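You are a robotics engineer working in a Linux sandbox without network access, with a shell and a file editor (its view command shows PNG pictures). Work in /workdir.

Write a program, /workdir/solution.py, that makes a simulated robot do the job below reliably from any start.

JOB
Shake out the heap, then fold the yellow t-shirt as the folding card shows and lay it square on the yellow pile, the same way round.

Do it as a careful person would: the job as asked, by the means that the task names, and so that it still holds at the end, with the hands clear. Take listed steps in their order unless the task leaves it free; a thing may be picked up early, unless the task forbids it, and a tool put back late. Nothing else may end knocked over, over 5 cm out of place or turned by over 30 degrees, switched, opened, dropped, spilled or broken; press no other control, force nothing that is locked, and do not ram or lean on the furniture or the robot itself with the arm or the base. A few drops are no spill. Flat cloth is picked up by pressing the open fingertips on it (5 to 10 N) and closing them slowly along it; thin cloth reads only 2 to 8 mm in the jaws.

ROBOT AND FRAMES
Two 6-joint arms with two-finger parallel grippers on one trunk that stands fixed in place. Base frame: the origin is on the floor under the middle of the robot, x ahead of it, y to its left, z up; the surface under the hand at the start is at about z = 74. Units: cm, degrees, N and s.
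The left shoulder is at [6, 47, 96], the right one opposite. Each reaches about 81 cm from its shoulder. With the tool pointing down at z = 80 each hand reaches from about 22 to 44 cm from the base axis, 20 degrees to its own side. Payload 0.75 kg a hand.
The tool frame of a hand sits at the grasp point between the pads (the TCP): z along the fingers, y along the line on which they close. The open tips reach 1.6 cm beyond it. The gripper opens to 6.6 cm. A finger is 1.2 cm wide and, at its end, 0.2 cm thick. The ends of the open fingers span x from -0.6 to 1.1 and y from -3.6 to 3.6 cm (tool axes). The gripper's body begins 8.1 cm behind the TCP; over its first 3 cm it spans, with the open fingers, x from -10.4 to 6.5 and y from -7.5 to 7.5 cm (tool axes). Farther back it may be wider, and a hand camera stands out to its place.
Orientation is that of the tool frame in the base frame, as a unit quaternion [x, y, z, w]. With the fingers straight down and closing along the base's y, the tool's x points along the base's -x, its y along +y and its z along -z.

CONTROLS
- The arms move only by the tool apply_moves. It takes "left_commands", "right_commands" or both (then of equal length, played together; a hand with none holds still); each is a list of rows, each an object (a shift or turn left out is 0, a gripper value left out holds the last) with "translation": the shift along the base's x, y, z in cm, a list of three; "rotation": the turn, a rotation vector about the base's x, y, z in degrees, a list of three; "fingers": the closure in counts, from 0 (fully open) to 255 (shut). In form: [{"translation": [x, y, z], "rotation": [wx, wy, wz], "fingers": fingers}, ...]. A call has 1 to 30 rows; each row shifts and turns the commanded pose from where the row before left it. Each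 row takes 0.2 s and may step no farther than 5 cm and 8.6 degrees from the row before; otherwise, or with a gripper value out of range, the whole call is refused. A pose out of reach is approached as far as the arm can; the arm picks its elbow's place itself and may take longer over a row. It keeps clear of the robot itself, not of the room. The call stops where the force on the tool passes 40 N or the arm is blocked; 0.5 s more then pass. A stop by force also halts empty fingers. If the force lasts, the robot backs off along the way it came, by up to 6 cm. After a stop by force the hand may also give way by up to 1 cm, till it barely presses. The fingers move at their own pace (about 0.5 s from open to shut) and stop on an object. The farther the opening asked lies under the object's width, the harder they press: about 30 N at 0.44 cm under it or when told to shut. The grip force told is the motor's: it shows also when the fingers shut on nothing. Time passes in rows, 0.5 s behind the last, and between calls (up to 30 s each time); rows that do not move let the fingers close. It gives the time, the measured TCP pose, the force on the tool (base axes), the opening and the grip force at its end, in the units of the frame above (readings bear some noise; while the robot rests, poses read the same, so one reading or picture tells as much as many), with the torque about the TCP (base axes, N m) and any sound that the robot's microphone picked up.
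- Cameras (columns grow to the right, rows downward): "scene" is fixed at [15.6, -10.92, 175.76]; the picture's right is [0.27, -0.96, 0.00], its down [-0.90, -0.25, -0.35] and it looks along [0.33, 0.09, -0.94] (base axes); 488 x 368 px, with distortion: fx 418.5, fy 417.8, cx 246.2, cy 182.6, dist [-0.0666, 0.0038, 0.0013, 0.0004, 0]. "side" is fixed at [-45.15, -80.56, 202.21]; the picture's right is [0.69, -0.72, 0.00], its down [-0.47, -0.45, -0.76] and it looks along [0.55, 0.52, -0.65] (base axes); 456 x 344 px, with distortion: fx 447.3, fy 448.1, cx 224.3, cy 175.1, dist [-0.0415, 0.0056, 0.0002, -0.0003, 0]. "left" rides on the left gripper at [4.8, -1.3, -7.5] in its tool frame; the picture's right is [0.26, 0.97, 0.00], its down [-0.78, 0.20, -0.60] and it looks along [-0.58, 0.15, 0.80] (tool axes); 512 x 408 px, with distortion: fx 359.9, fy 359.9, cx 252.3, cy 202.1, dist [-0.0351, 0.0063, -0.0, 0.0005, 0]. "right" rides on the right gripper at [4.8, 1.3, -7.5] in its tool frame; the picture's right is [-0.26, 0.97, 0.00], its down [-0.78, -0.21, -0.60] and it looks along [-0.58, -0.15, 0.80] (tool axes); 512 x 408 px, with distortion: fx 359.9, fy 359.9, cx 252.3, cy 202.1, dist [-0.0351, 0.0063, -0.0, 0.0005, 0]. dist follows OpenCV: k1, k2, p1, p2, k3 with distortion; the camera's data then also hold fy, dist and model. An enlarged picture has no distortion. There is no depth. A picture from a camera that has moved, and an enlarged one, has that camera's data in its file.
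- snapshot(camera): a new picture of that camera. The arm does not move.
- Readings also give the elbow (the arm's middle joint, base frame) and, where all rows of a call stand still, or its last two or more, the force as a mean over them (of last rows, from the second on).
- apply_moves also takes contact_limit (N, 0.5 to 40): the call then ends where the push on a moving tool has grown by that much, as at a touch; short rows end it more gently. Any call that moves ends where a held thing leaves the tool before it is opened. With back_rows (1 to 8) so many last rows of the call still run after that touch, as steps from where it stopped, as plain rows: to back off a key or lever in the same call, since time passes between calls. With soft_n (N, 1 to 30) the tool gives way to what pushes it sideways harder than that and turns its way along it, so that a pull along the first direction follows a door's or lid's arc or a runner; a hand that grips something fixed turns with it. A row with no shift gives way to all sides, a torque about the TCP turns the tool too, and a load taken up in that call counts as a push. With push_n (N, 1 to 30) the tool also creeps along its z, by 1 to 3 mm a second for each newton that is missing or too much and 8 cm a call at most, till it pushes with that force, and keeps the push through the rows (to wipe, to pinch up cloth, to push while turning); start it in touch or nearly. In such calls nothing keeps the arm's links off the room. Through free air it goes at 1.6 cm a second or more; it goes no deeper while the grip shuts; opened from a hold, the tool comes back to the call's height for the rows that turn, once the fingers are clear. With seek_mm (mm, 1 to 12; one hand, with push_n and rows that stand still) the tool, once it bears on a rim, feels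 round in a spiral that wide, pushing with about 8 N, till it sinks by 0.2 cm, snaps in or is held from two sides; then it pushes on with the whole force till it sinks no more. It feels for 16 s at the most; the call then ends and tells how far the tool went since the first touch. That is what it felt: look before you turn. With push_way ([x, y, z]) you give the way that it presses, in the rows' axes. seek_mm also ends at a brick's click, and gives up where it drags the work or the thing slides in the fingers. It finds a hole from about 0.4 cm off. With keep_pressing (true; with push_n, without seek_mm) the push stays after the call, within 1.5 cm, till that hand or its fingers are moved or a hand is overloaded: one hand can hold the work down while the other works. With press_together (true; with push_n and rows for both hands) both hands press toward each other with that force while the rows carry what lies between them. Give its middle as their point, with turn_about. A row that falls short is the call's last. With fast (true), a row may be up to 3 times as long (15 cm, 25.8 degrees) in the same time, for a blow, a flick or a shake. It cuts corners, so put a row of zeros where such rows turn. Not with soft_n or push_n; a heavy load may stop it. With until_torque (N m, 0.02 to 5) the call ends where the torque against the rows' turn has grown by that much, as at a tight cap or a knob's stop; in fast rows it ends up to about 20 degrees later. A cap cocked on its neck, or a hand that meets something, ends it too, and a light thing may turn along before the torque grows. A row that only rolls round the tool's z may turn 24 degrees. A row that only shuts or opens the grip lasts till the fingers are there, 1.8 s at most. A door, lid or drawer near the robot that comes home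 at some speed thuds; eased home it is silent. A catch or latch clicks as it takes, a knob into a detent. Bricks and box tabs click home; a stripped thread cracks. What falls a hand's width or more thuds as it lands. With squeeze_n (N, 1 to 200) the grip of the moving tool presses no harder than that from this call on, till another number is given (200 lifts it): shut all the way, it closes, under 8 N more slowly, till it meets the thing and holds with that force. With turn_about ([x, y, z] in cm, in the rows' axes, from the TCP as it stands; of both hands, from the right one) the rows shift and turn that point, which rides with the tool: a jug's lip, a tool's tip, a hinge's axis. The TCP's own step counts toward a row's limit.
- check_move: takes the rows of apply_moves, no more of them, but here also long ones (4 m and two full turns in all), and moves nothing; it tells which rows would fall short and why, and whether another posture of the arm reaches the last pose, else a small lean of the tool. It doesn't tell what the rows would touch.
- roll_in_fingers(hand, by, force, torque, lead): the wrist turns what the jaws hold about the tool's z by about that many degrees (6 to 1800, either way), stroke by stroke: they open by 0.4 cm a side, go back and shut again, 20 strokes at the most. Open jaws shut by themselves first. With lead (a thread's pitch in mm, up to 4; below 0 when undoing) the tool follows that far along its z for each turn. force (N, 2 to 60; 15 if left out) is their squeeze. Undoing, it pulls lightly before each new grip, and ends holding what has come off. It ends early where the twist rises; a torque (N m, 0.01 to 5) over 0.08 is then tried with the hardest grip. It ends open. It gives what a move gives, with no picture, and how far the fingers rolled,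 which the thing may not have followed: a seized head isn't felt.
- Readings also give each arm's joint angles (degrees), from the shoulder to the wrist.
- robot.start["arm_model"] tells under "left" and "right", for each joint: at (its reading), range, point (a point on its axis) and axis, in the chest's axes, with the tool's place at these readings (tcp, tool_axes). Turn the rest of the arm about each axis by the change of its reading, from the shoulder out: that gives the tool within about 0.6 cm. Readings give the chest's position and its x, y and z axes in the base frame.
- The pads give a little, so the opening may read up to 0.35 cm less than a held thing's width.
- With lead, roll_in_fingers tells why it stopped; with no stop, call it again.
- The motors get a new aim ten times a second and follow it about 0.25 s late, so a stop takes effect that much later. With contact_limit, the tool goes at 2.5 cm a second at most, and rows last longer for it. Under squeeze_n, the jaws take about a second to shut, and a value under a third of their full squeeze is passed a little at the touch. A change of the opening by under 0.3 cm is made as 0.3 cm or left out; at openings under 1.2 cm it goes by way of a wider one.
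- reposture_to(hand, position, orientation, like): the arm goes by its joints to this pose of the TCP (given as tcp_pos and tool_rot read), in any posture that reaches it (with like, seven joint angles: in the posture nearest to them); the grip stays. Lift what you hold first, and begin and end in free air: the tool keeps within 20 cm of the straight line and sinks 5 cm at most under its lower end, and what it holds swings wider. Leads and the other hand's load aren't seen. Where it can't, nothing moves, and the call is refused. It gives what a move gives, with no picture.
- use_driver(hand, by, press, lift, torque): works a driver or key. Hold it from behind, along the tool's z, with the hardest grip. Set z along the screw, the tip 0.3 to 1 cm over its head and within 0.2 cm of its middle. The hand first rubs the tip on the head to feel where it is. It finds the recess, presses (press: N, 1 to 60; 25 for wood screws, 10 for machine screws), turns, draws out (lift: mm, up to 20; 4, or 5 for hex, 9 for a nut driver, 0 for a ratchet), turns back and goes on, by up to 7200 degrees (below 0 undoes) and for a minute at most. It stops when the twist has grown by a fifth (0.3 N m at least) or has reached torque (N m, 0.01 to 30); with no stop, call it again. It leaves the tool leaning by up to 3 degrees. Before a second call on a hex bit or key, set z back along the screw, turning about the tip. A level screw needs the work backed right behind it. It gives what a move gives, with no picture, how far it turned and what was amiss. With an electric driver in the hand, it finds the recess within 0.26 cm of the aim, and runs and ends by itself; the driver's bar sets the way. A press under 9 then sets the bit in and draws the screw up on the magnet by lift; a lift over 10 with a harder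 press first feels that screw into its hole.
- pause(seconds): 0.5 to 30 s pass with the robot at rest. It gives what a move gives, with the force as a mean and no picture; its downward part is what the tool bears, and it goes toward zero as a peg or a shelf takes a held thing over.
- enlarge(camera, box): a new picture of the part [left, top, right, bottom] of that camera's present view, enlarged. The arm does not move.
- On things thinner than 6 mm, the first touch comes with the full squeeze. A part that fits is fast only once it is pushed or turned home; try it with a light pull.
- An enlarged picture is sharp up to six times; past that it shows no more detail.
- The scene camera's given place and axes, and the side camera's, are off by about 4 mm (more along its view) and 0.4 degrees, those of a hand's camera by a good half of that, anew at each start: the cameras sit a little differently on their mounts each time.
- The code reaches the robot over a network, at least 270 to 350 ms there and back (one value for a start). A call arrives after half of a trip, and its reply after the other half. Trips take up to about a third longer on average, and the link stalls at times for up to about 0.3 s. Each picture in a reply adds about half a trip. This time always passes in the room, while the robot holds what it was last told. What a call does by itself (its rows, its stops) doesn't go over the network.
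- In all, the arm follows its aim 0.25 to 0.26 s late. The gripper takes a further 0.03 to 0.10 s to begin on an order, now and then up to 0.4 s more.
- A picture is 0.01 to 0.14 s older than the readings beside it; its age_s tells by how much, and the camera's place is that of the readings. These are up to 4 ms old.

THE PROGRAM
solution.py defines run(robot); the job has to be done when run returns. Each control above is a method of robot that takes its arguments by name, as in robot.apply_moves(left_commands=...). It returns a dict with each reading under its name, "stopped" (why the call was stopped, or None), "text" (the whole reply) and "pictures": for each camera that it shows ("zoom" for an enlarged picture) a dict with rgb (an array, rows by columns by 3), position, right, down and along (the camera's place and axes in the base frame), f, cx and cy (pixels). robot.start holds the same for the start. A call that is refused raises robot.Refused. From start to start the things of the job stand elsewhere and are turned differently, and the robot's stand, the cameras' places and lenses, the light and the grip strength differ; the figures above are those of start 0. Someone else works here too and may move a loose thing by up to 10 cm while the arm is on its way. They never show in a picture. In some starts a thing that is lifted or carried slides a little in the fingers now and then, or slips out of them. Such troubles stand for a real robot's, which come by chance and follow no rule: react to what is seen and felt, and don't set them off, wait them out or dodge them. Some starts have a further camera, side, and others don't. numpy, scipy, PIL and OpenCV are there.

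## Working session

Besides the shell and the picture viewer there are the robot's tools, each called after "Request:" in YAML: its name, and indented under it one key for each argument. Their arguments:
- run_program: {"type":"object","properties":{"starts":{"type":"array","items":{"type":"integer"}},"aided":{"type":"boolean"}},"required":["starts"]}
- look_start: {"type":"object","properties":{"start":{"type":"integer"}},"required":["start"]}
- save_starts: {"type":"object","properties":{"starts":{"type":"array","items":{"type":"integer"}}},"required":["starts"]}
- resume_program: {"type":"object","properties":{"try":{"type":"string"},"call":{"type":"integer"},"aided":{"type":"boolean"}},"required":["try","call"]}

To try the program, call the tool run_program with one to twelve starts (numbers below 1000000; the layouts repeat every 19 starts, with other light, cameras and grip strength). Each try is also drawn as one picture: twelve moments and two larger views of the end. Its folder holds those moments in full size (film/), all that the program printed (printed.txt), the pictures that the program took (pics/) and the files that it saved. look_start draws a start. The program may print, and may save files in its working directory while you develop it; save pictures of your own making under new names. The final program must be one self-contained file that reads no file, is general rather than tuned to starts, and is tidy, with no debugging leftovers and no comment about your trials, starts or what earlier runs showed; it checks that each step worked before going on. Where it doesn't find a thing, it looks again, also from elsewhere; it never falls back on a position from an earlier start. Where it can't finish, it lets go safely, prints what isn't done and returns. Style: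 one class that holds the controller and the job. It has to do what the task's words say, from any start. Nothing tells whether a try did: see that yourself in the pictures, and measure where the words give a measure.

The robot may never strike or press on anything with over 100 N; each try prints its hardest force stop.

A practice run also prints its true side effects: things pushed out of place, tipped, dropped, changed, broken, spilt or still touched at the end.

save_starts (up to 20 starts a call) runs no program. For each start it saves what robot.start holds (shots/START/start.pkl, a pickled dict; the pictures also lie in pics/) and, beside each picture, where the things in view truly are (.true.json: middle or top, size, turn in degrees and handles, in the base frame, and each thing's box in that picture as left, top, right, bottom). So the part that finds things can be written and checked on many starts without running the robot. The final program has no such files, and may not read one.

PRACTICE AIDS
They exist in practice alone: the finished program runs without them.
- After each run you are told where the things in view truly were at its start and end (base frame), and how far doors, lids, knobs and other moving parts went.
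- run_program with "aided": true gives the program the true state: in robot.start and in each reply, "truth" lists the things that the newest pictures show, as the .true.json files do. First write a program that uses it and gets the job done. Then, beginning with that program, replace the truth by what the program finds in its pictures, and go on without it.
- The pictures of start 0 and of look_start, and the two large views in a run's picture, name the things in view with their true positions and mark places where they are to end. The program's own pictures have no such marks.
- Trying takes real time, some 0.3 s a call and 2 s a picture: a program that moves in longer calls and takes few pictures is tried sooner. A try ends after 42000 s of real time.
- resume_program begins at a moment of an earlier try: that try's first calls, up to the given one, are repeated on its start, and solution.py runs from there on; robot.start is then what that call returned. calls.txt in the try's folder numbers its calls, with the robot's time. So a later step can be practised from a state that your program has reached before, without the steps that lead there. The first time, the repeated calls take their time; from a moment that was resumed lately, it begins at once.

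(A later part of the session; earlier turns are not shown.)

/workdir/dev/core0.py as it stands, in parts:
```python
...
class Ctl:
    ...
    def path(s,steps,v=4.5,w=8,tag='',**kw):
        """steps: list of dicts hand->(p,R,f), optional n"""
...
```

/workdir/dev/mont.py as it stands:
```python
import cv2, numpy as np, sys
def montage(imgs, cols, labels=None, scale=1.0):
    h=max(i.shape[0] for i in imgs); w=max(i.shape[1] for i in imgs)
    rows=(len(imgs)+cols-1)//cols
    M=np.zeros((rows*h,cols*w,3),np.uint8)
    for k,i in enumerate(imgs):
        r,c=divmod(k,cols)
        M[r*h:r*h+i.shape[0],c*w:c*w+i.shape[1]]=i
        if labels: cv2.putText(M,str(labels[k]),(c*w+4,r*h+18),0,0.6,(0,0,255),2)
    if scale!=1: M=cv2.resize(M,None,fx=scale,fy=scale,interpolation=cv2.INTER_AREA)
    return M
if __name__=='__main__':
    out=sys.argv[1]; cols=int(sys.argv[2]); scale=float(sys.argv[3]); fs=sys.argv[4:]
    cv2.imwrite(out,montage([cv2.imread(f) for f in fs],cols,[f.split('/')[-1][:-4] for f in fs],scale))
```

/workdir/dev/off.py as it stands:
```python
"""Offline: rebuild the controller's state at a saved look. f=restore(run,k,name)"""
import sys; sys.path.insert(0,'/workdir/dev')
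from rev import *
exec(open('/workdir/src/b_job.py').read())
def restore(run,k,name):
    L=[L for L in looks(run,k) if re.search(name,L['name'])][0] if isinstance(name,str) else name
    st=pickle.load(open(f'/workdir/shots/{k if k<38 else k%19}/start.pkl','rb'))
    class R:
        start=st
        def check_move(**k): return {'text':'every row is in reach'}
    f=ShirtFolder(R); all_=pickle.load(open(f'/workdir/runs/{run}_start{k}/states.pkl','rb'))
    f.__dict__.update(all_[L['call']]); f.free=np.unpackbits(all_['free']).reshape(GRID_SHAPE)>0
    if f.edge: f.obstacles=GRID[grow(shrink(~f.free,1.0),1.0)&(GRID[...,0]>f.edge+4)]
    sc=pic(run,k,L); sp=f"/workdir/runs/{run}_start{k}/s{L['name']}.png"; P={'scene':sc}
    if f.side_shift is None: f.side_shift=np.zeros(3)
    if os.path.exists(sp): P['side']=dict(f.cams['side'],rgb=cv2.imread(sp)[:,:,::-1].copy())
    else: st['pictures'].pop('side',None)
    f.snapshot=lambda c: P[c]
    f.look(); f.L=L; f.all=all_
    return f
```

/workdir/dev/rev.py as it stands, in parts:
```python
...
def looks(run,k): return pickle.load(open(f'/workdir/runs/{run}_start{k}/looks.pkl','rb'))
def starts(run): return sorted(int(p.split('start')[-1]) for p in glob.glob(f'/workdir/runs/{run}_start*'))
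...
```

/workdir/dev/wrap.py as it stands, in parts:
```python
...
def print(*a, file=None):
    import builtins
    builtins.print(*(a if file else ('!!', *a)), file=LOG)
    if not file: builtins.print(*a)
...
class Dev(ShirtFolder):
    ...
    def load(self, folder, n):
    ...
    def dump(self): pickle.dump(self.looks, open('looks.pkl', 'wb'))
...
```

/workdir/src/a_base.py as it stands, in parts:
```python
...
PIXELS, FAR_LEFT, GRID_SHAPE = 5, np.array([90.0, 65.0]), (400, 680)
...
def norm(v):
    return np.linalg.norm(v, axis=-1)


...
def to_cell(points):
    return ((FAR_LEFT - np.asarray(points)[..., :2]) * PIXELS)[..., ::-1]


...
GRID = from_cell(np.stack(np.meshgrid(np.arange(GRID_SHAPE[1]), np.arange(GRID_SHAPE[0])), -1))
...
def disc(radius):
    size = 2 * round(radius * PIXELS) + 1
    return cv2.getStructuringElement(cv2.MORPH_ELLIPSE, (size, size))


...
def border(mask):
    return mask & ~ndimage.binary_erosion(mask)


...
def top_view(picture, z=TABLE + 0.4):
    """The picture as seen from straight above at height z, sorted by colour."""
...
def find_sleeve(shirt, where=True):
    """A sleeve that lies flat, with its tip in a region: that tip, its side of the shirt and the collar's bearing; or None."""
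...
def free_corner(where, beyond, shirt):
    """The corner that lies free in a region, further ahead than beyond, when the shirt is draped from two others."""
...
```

View /workdir/tmp/a.png

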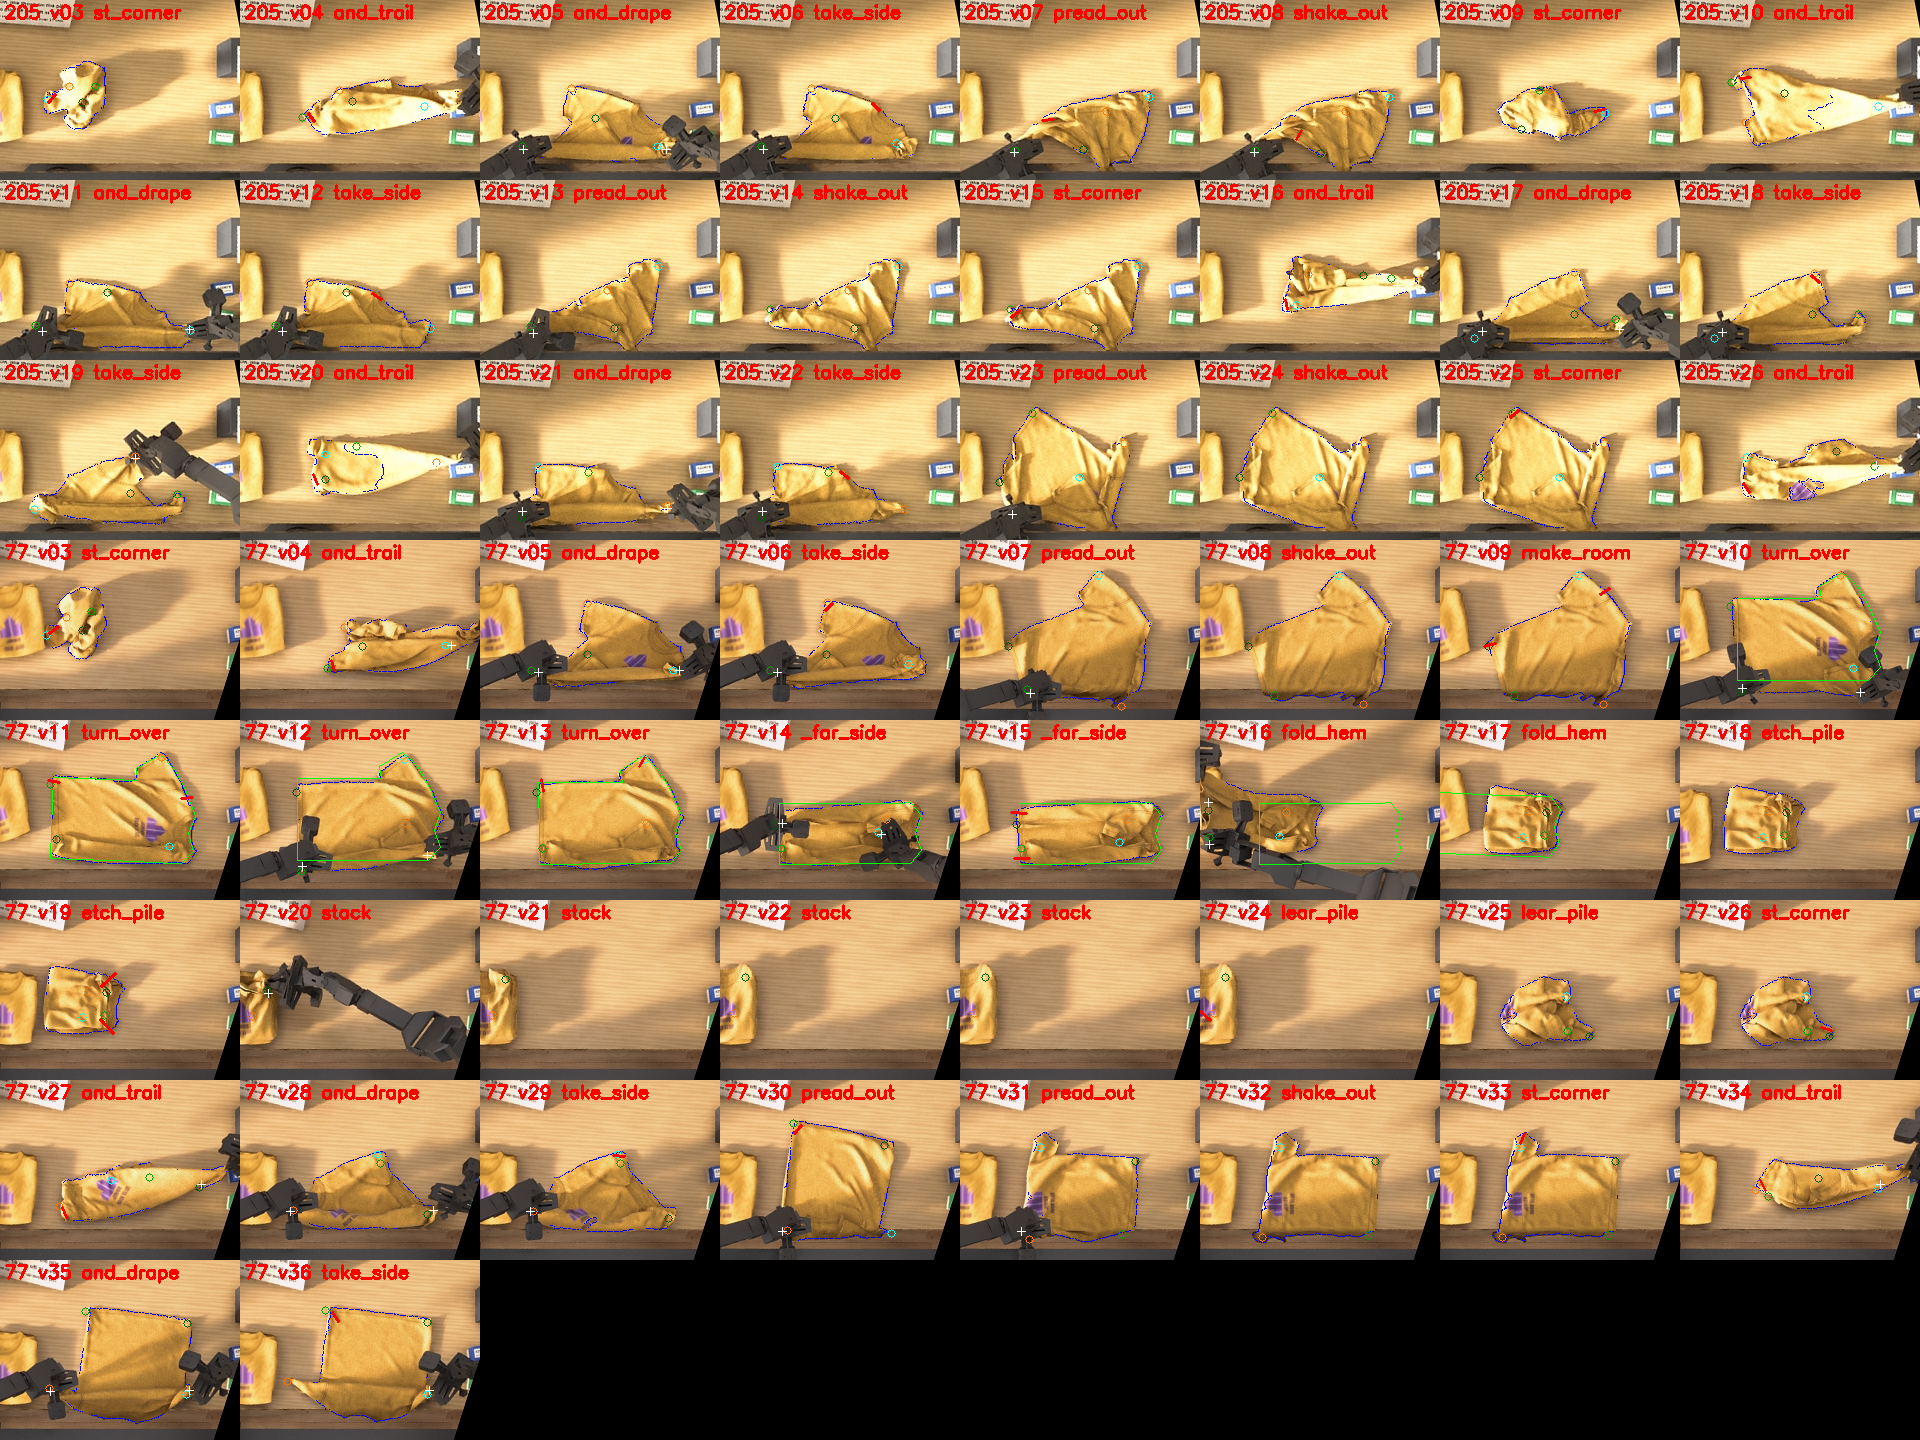

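```bash
cd /workdir && cat > tmp/fc2.py <<'EOF'
import sys; sys.path.insert(0,'/workdir/dev')
from off import *
from multiprocessing import Pool
def one(a):
    run,k=a; out=[]; LL=looks(run,k)
    for P,L in zip(LL,LL[1:]):
        if 'hang_and_drape' in P['name'] and set(L['held'])=={'left'} and 'right' in P['held'] and L['T']:
            try: f=restore(run,k,L)
            except Exception as e: continue
            where=norm(GRID-P['held']['right'][:2]-(3,0))>13
            out.append(dict(run=run,k=k,name=L['name'],shirt=np.packbits(f.shirt),where=np.packbits(where),edge=f.edge,T=np.array(L['T']['own_corners']),left=L['held']['left'],right=P['held']['right'],sleeve=find_sleeve(f.shirt,where),rgb=f.view.rgb[120:370,230:580,::-1].copy()))
    return out
if __name__=='__main__':
    jobs=[(r,k) for r in sys.argv[1].split(',') for k in starts(r) if os.path.exists(f'/workdir/runs/{r}_start{k}/looks.pkl')]
    res=[x for o in Pool(2).map(one,jobs) for x in o]; pickle.dump(res,open('/workdir/tmp/fc2.pkl','wb')); print(len(res),sum(r['sleeve'] is None for r in res))
EOF
python tmp/fc2.py 039,041,042,043,046,047,052,055 && cat > tmp/fc3.py <<'EOF'
import sys; sys.path.insert(0,'/workdir/dev')
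from rev import *
res=pickle.load(open('/workdir/tmp/fc2.pkl','rb')); ims=[];lab=[]
for r in res:
    if r['sleeve']: continue
    shirt,where=(np.unpackbits(r[n]).reshape(GRID_SHAPE)>0 for n in ('shirt','where'))
    o=r['rgb']; c=lambda p:tuple((to_cell(p)-(230,120)).astype(int).tolist())
    bl=cv2.filter2D(shirt.astype(np.float32), -1, disc(4) / disc(4).sum()); bl[~border(shirt)]=1
    sh=where&(bl<0.38)&(bl==ndimage.minimum_filter(bl,5*PIXELS))&(GRID[...,0]>r['edge']+15.5)
    for p,b in zip(GRID[sh],bl[sh]): cv2.putText(o,'%d'%(100*b),c(p+(1,0)),0,0.7,(0,0,0),2)
    for p,col in zip(r['T'],[(0,120,0),(0,120,0),(255,0,0),(255,0,0)]): cv2.circle(o,c(p),7,col,2)
    cv2.drawMarker(o,c(free_corner(where,r['edge']+15.5,shirt)),(0,0,255),cv2.MARKER_TILTED_CROSS,14,2)
    ims.append(cv2.resize(o,None,fx=.72,fy=.72,interpolation=cv2.INTER_AREA)); lab.append(f"{r['run']} {r['k']} {r['name'][:3]}")
cv2.imwrite('/workdir/tmp/a.png',montage(ims,7,lab,1)); print(len(ims))
EOF
python tmp/fc3.py
```

```text
148 43
43
```

View /workdir/tmp/a.png

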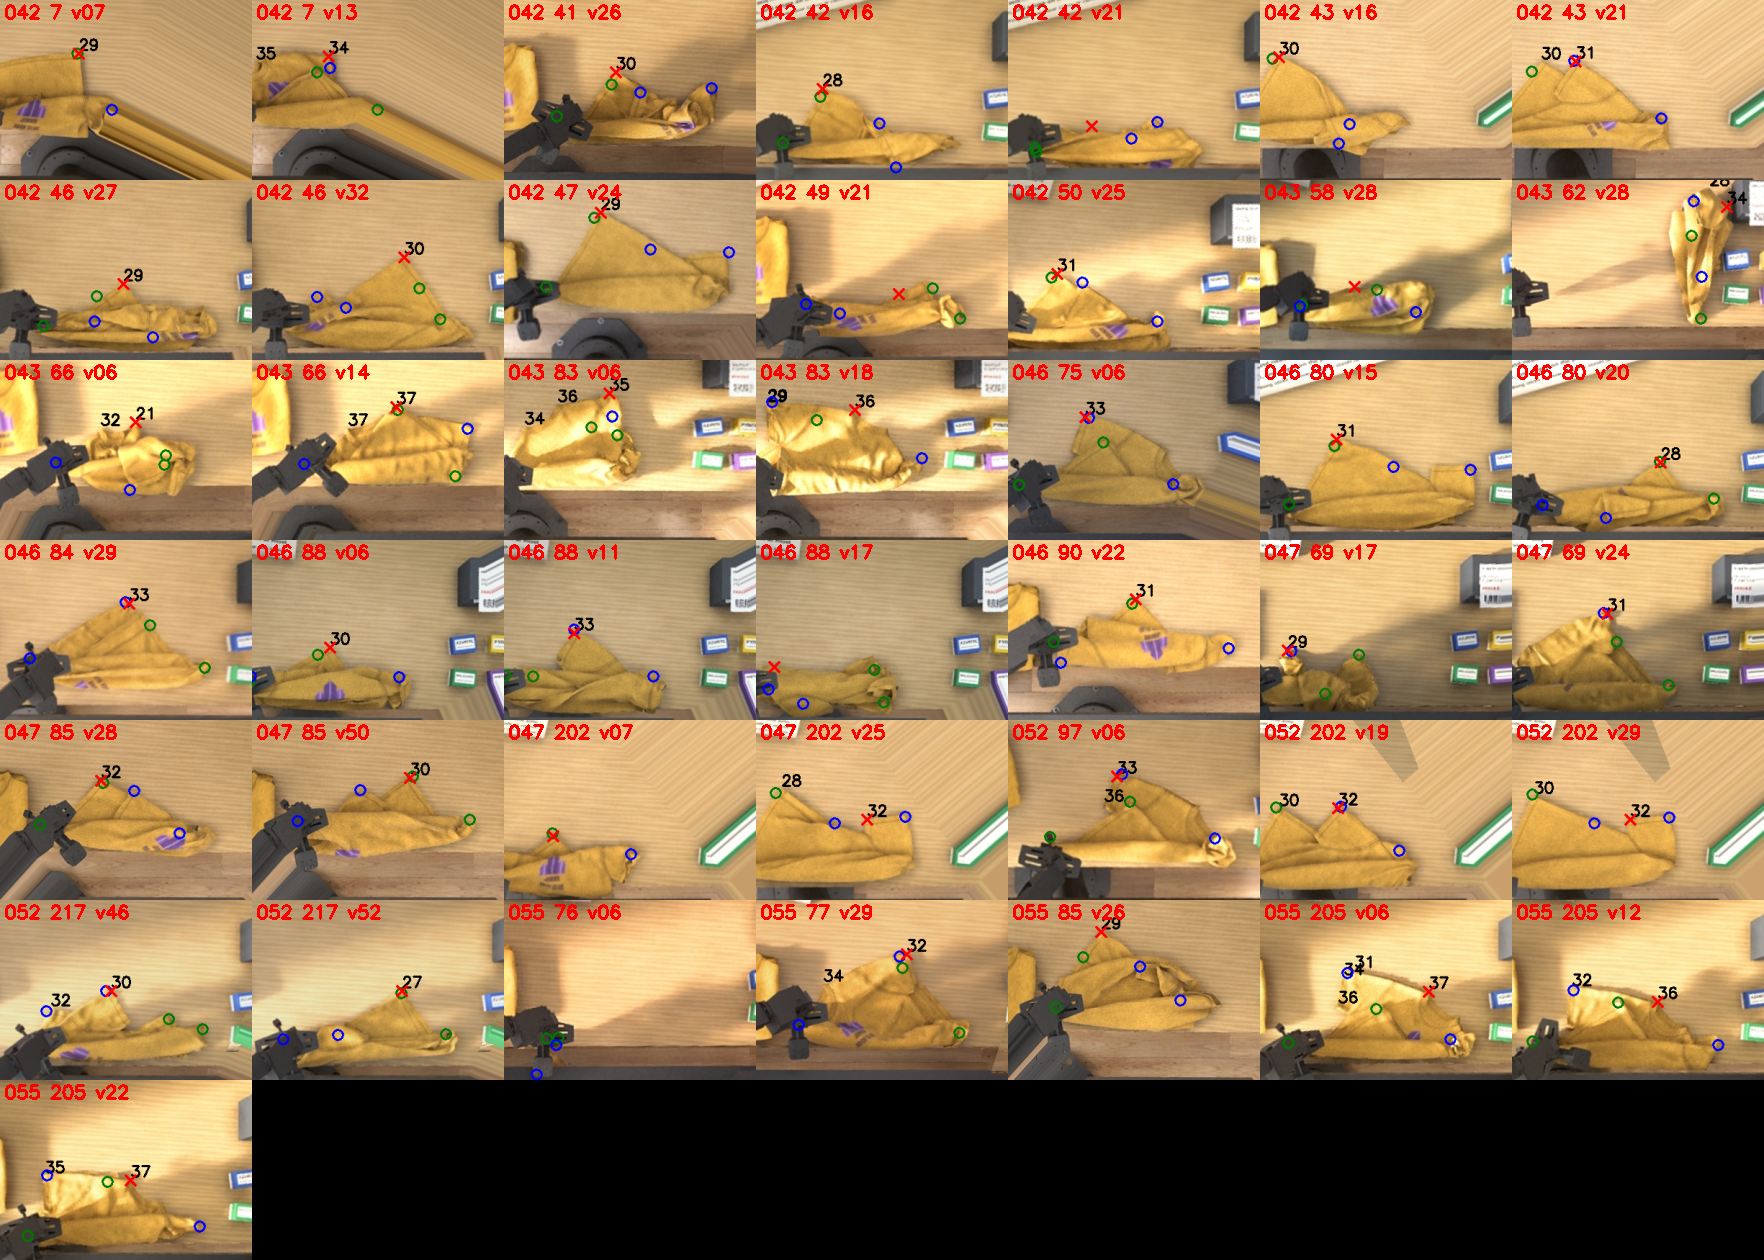

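```bash
cd /workdir && PX=3 COLS=8 python dev/rev.py 055 'shake_out|make_room|turn_over|fold_' 212 220 && echo ok; grep -E 'ready|line|widths' runs/055_start220/log.txt | cut -c1-150 | sed -n 4,8p; grep -E 'ready|line|ends' runs/055_start212/log.txt | cut -c1-110
```

```text
33
ok
  widths [0.43, 0.25] {'left': [0.7, -0.0], 'right': [0.2, -0.1]} gap 29.7
  ready False flip 1 area 1209 purple 19.3 misfit [0.8, 1.7, 3.6, 5.9, -0.8, 0.6] [36.3, -27.4, -91.4] truth [[17.1, -34.3], [-4.4, -25.8], [-2.7, 3.0
  widths [0.37, 0.25] {'left': [0.5, -0.2], 'right': [0.1, -0.1]} gap 38.5
  ready False flip 2 area 1280 purple 0.0 misfit [0.3, 0.6, 0.9, 2.1, -2.6, 0.1] [36.8, -29.4, -87.6] truth [[-1.5, -34.2], [13.4, -34.9], [25.3, 0.6]
  widths [0.59] {'right': [0.3, -0.2]} gap 103.4
  ready True flip 1 area 1268 purple 5.6 misfit [0.4, 0.7, 1.0, 1.7, -0.4, 0.0] [39.6, -14.3, -93.8] truth [[1
  ready True flip 2 area 1285 purple 0.0 misfit [0.2, 0.4, 0.5, 1.8, -0.4, -0.7] [43.2, -15.5, -89.2] truth [[
  line -1 [10.0, 9.0] 0.7 {}
  line -1 [10.0, 9.0] 0.7 {}
  line 1 [10.7, 10.8] 0.2 {'left': [7.9, -33.7], 'right': [1.8, 0.1]}
  line 1 [10.9, 10.9] 0.1 {}
  ends [-9.1, 11.5] sides [-10.8, 10.6]
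  ready False flip 1 area 1230 purple 0.0 misfit [0.7, 1.5, 2.7, 3.3, -0.2, -0.6] [38.9, -15.0, -97.1] truth [
  ready False flip 2 area 1251 purple 17.8 misfit [0.7, 1.6, 2.2, 3.5, -0.5, -1.6] [40.4, -13.7, -95.0] truth 
```

View /workdir/tmp/a.png

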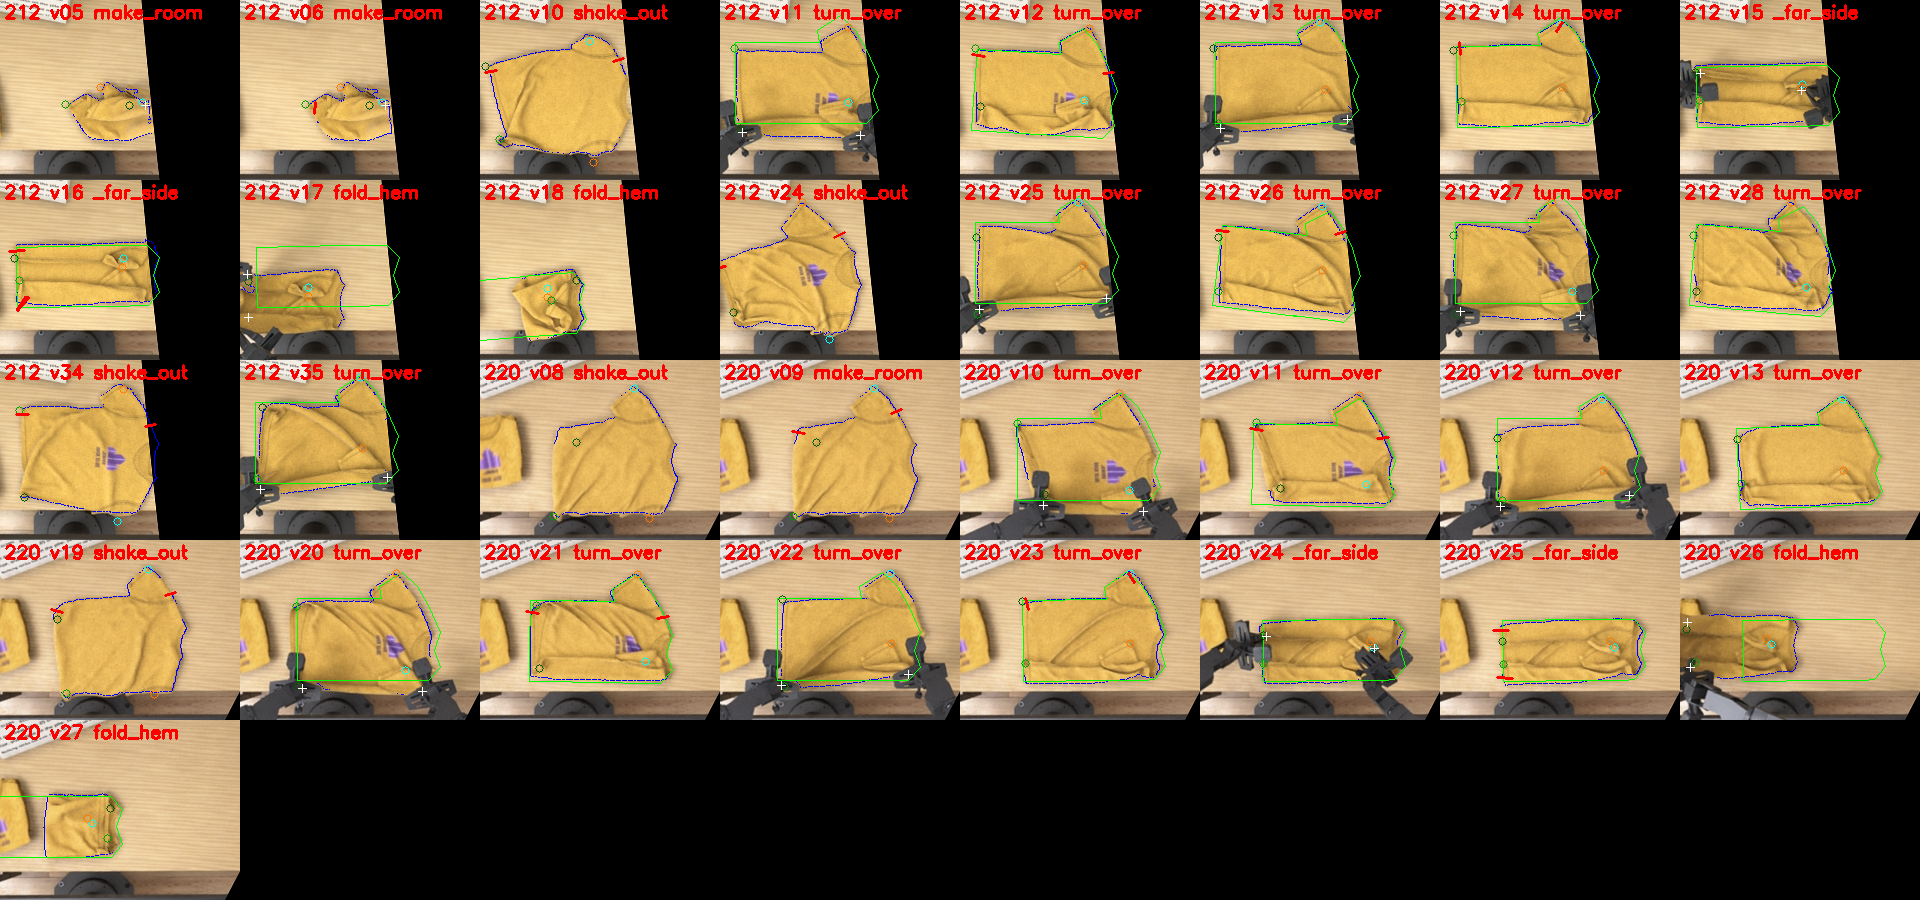

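```bash
cd /workdir && for r in 047 052 053 054 055; do for d in runs/${r}_start*; do k=${d##*start}; echo -n "$r/$k[$((k%19))] $(grep -m1 'side shift' $d/log.txt | sed 's/.*right //' | cut -c1-5) $(grep -m1 ' plan ' $d/log.txt | sed 's/.*plan \[\([0-9.]*\), \([-0-9.]*\).*/\1 \2/'); "; done; echo; done; diff <(grep -A4 'def hem_line' dev/b_job_v6.py) <(grep -A4 'def hem_line' src/b_job.py); python - <<'EOF'
import sys; sys.path.insert(0,'/workdir/dev')
from off import *
f=restore('055',212,'v02'); o=f.view.rgb[:,:,::-1].copy(); o[~f.view.seen]=0; o[border(f.free)]=(255,0,0)
s=top_view(f.pictures[1]); o2=s.rgb[:,:,::-1].copy(); o2[~s.seen]=0
cv2.imwrite('/workdir/tmp/a.png',montage([o,o2],2,['merged','side'],1))
EOF
```

```text
047/202[12] -17.2 39.4 -6.9; 047/48[10] -43.4 38.5 -25.4; 047/52[14] -53.8 42.6 -32.7; 047/61[4] -44.4 35.6 -26.4; 047/65[8] -44.4 38.5 -26.4; 047/69[12] -33.5 39.2 -19.1; 047/81[5] -39.0 39.2 -23.0; 047/85[9] -53.4 42.0 -33.9; 047/87[11] -59.4 38.5 -31.5; 047/93[17] -44.5 38.5 -26.6; 047/94[18] -27.4 45.3 -12.9; 047/99[4] -43.5 37.0 -25.6; 
052/202[12] -21.4 39.0 -13.0; 052/212[3] -26.4 ; 052/213[4] -43.5 36.4 -25.6; 052/216[7] -33.8 42.6 -19.3; 052/217[8] -44.8 38.5 -26.8; 052/223[14] -52.8 42.8 -31.5; 052/263[16] -35.5 ; 052/48[10] -43.4 38.5 -25.4; 052/81[5] -39.0 39.2 -23.0; 052/85[9] -53.4 ; 052/94[18] -27.4 45.2 -13.0; 052/97[2] -49.2 38.5 -29.0; 
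053/4[4]  ; 
054/205[15] -44.4 38.5 -26.4; 054/219[10] -45.0 38.5 -27.0; 054/238[10] -44.0 38.5 -26.0; 054/245[17] -44.5 38.5 -26.6; 054/250[3] -49.2 38.5 -29.9; 054/256[9] -54.0 42.3 -34.7; 054/263[16] -35.8 40.2 -21.3; 054/265[18] -38.0 39.2 -23.0; 054/270[4] -45.4 36.8 -27.4; 054/271[5] -39.2 39.2 -23.0; 054/273[7] -33.2 41.8 -18.7; 054/280[14] -54.2 42.6 -32.9; 
055/205[15] -44.4 38.5 -26.4; 055/212[3] -26.4 44.0 -15.0; 055/220[11] -59.0 38.5 -32.5; 055/240[12] -34.0 40.4 -19.5; 055/245[17] -44.5 38.5 -26.6; 055/263[16] -35.8 40.2 -21.3; 055/270[4] -45.4 36.8 -27.4; 055/280[14] -54.2 42.6 -32.9; 055/76[0] -48.4 ; 055/77[1] -50.4 38.5 -32.4; 055/85[9] -53.4 42.0 -33.8; 055/97[2] -49.2 38.5 -29.0; 
3c3
<         return max(min(self.right_limit + 53, self.pile_side() - 4, 12), min(self.right_limit + 49.5, 22),
---
>         return max(min(self.right_limit + 53, self.pile_side() - 4, 12), min(self.right_limit + 49.5, 20),
```

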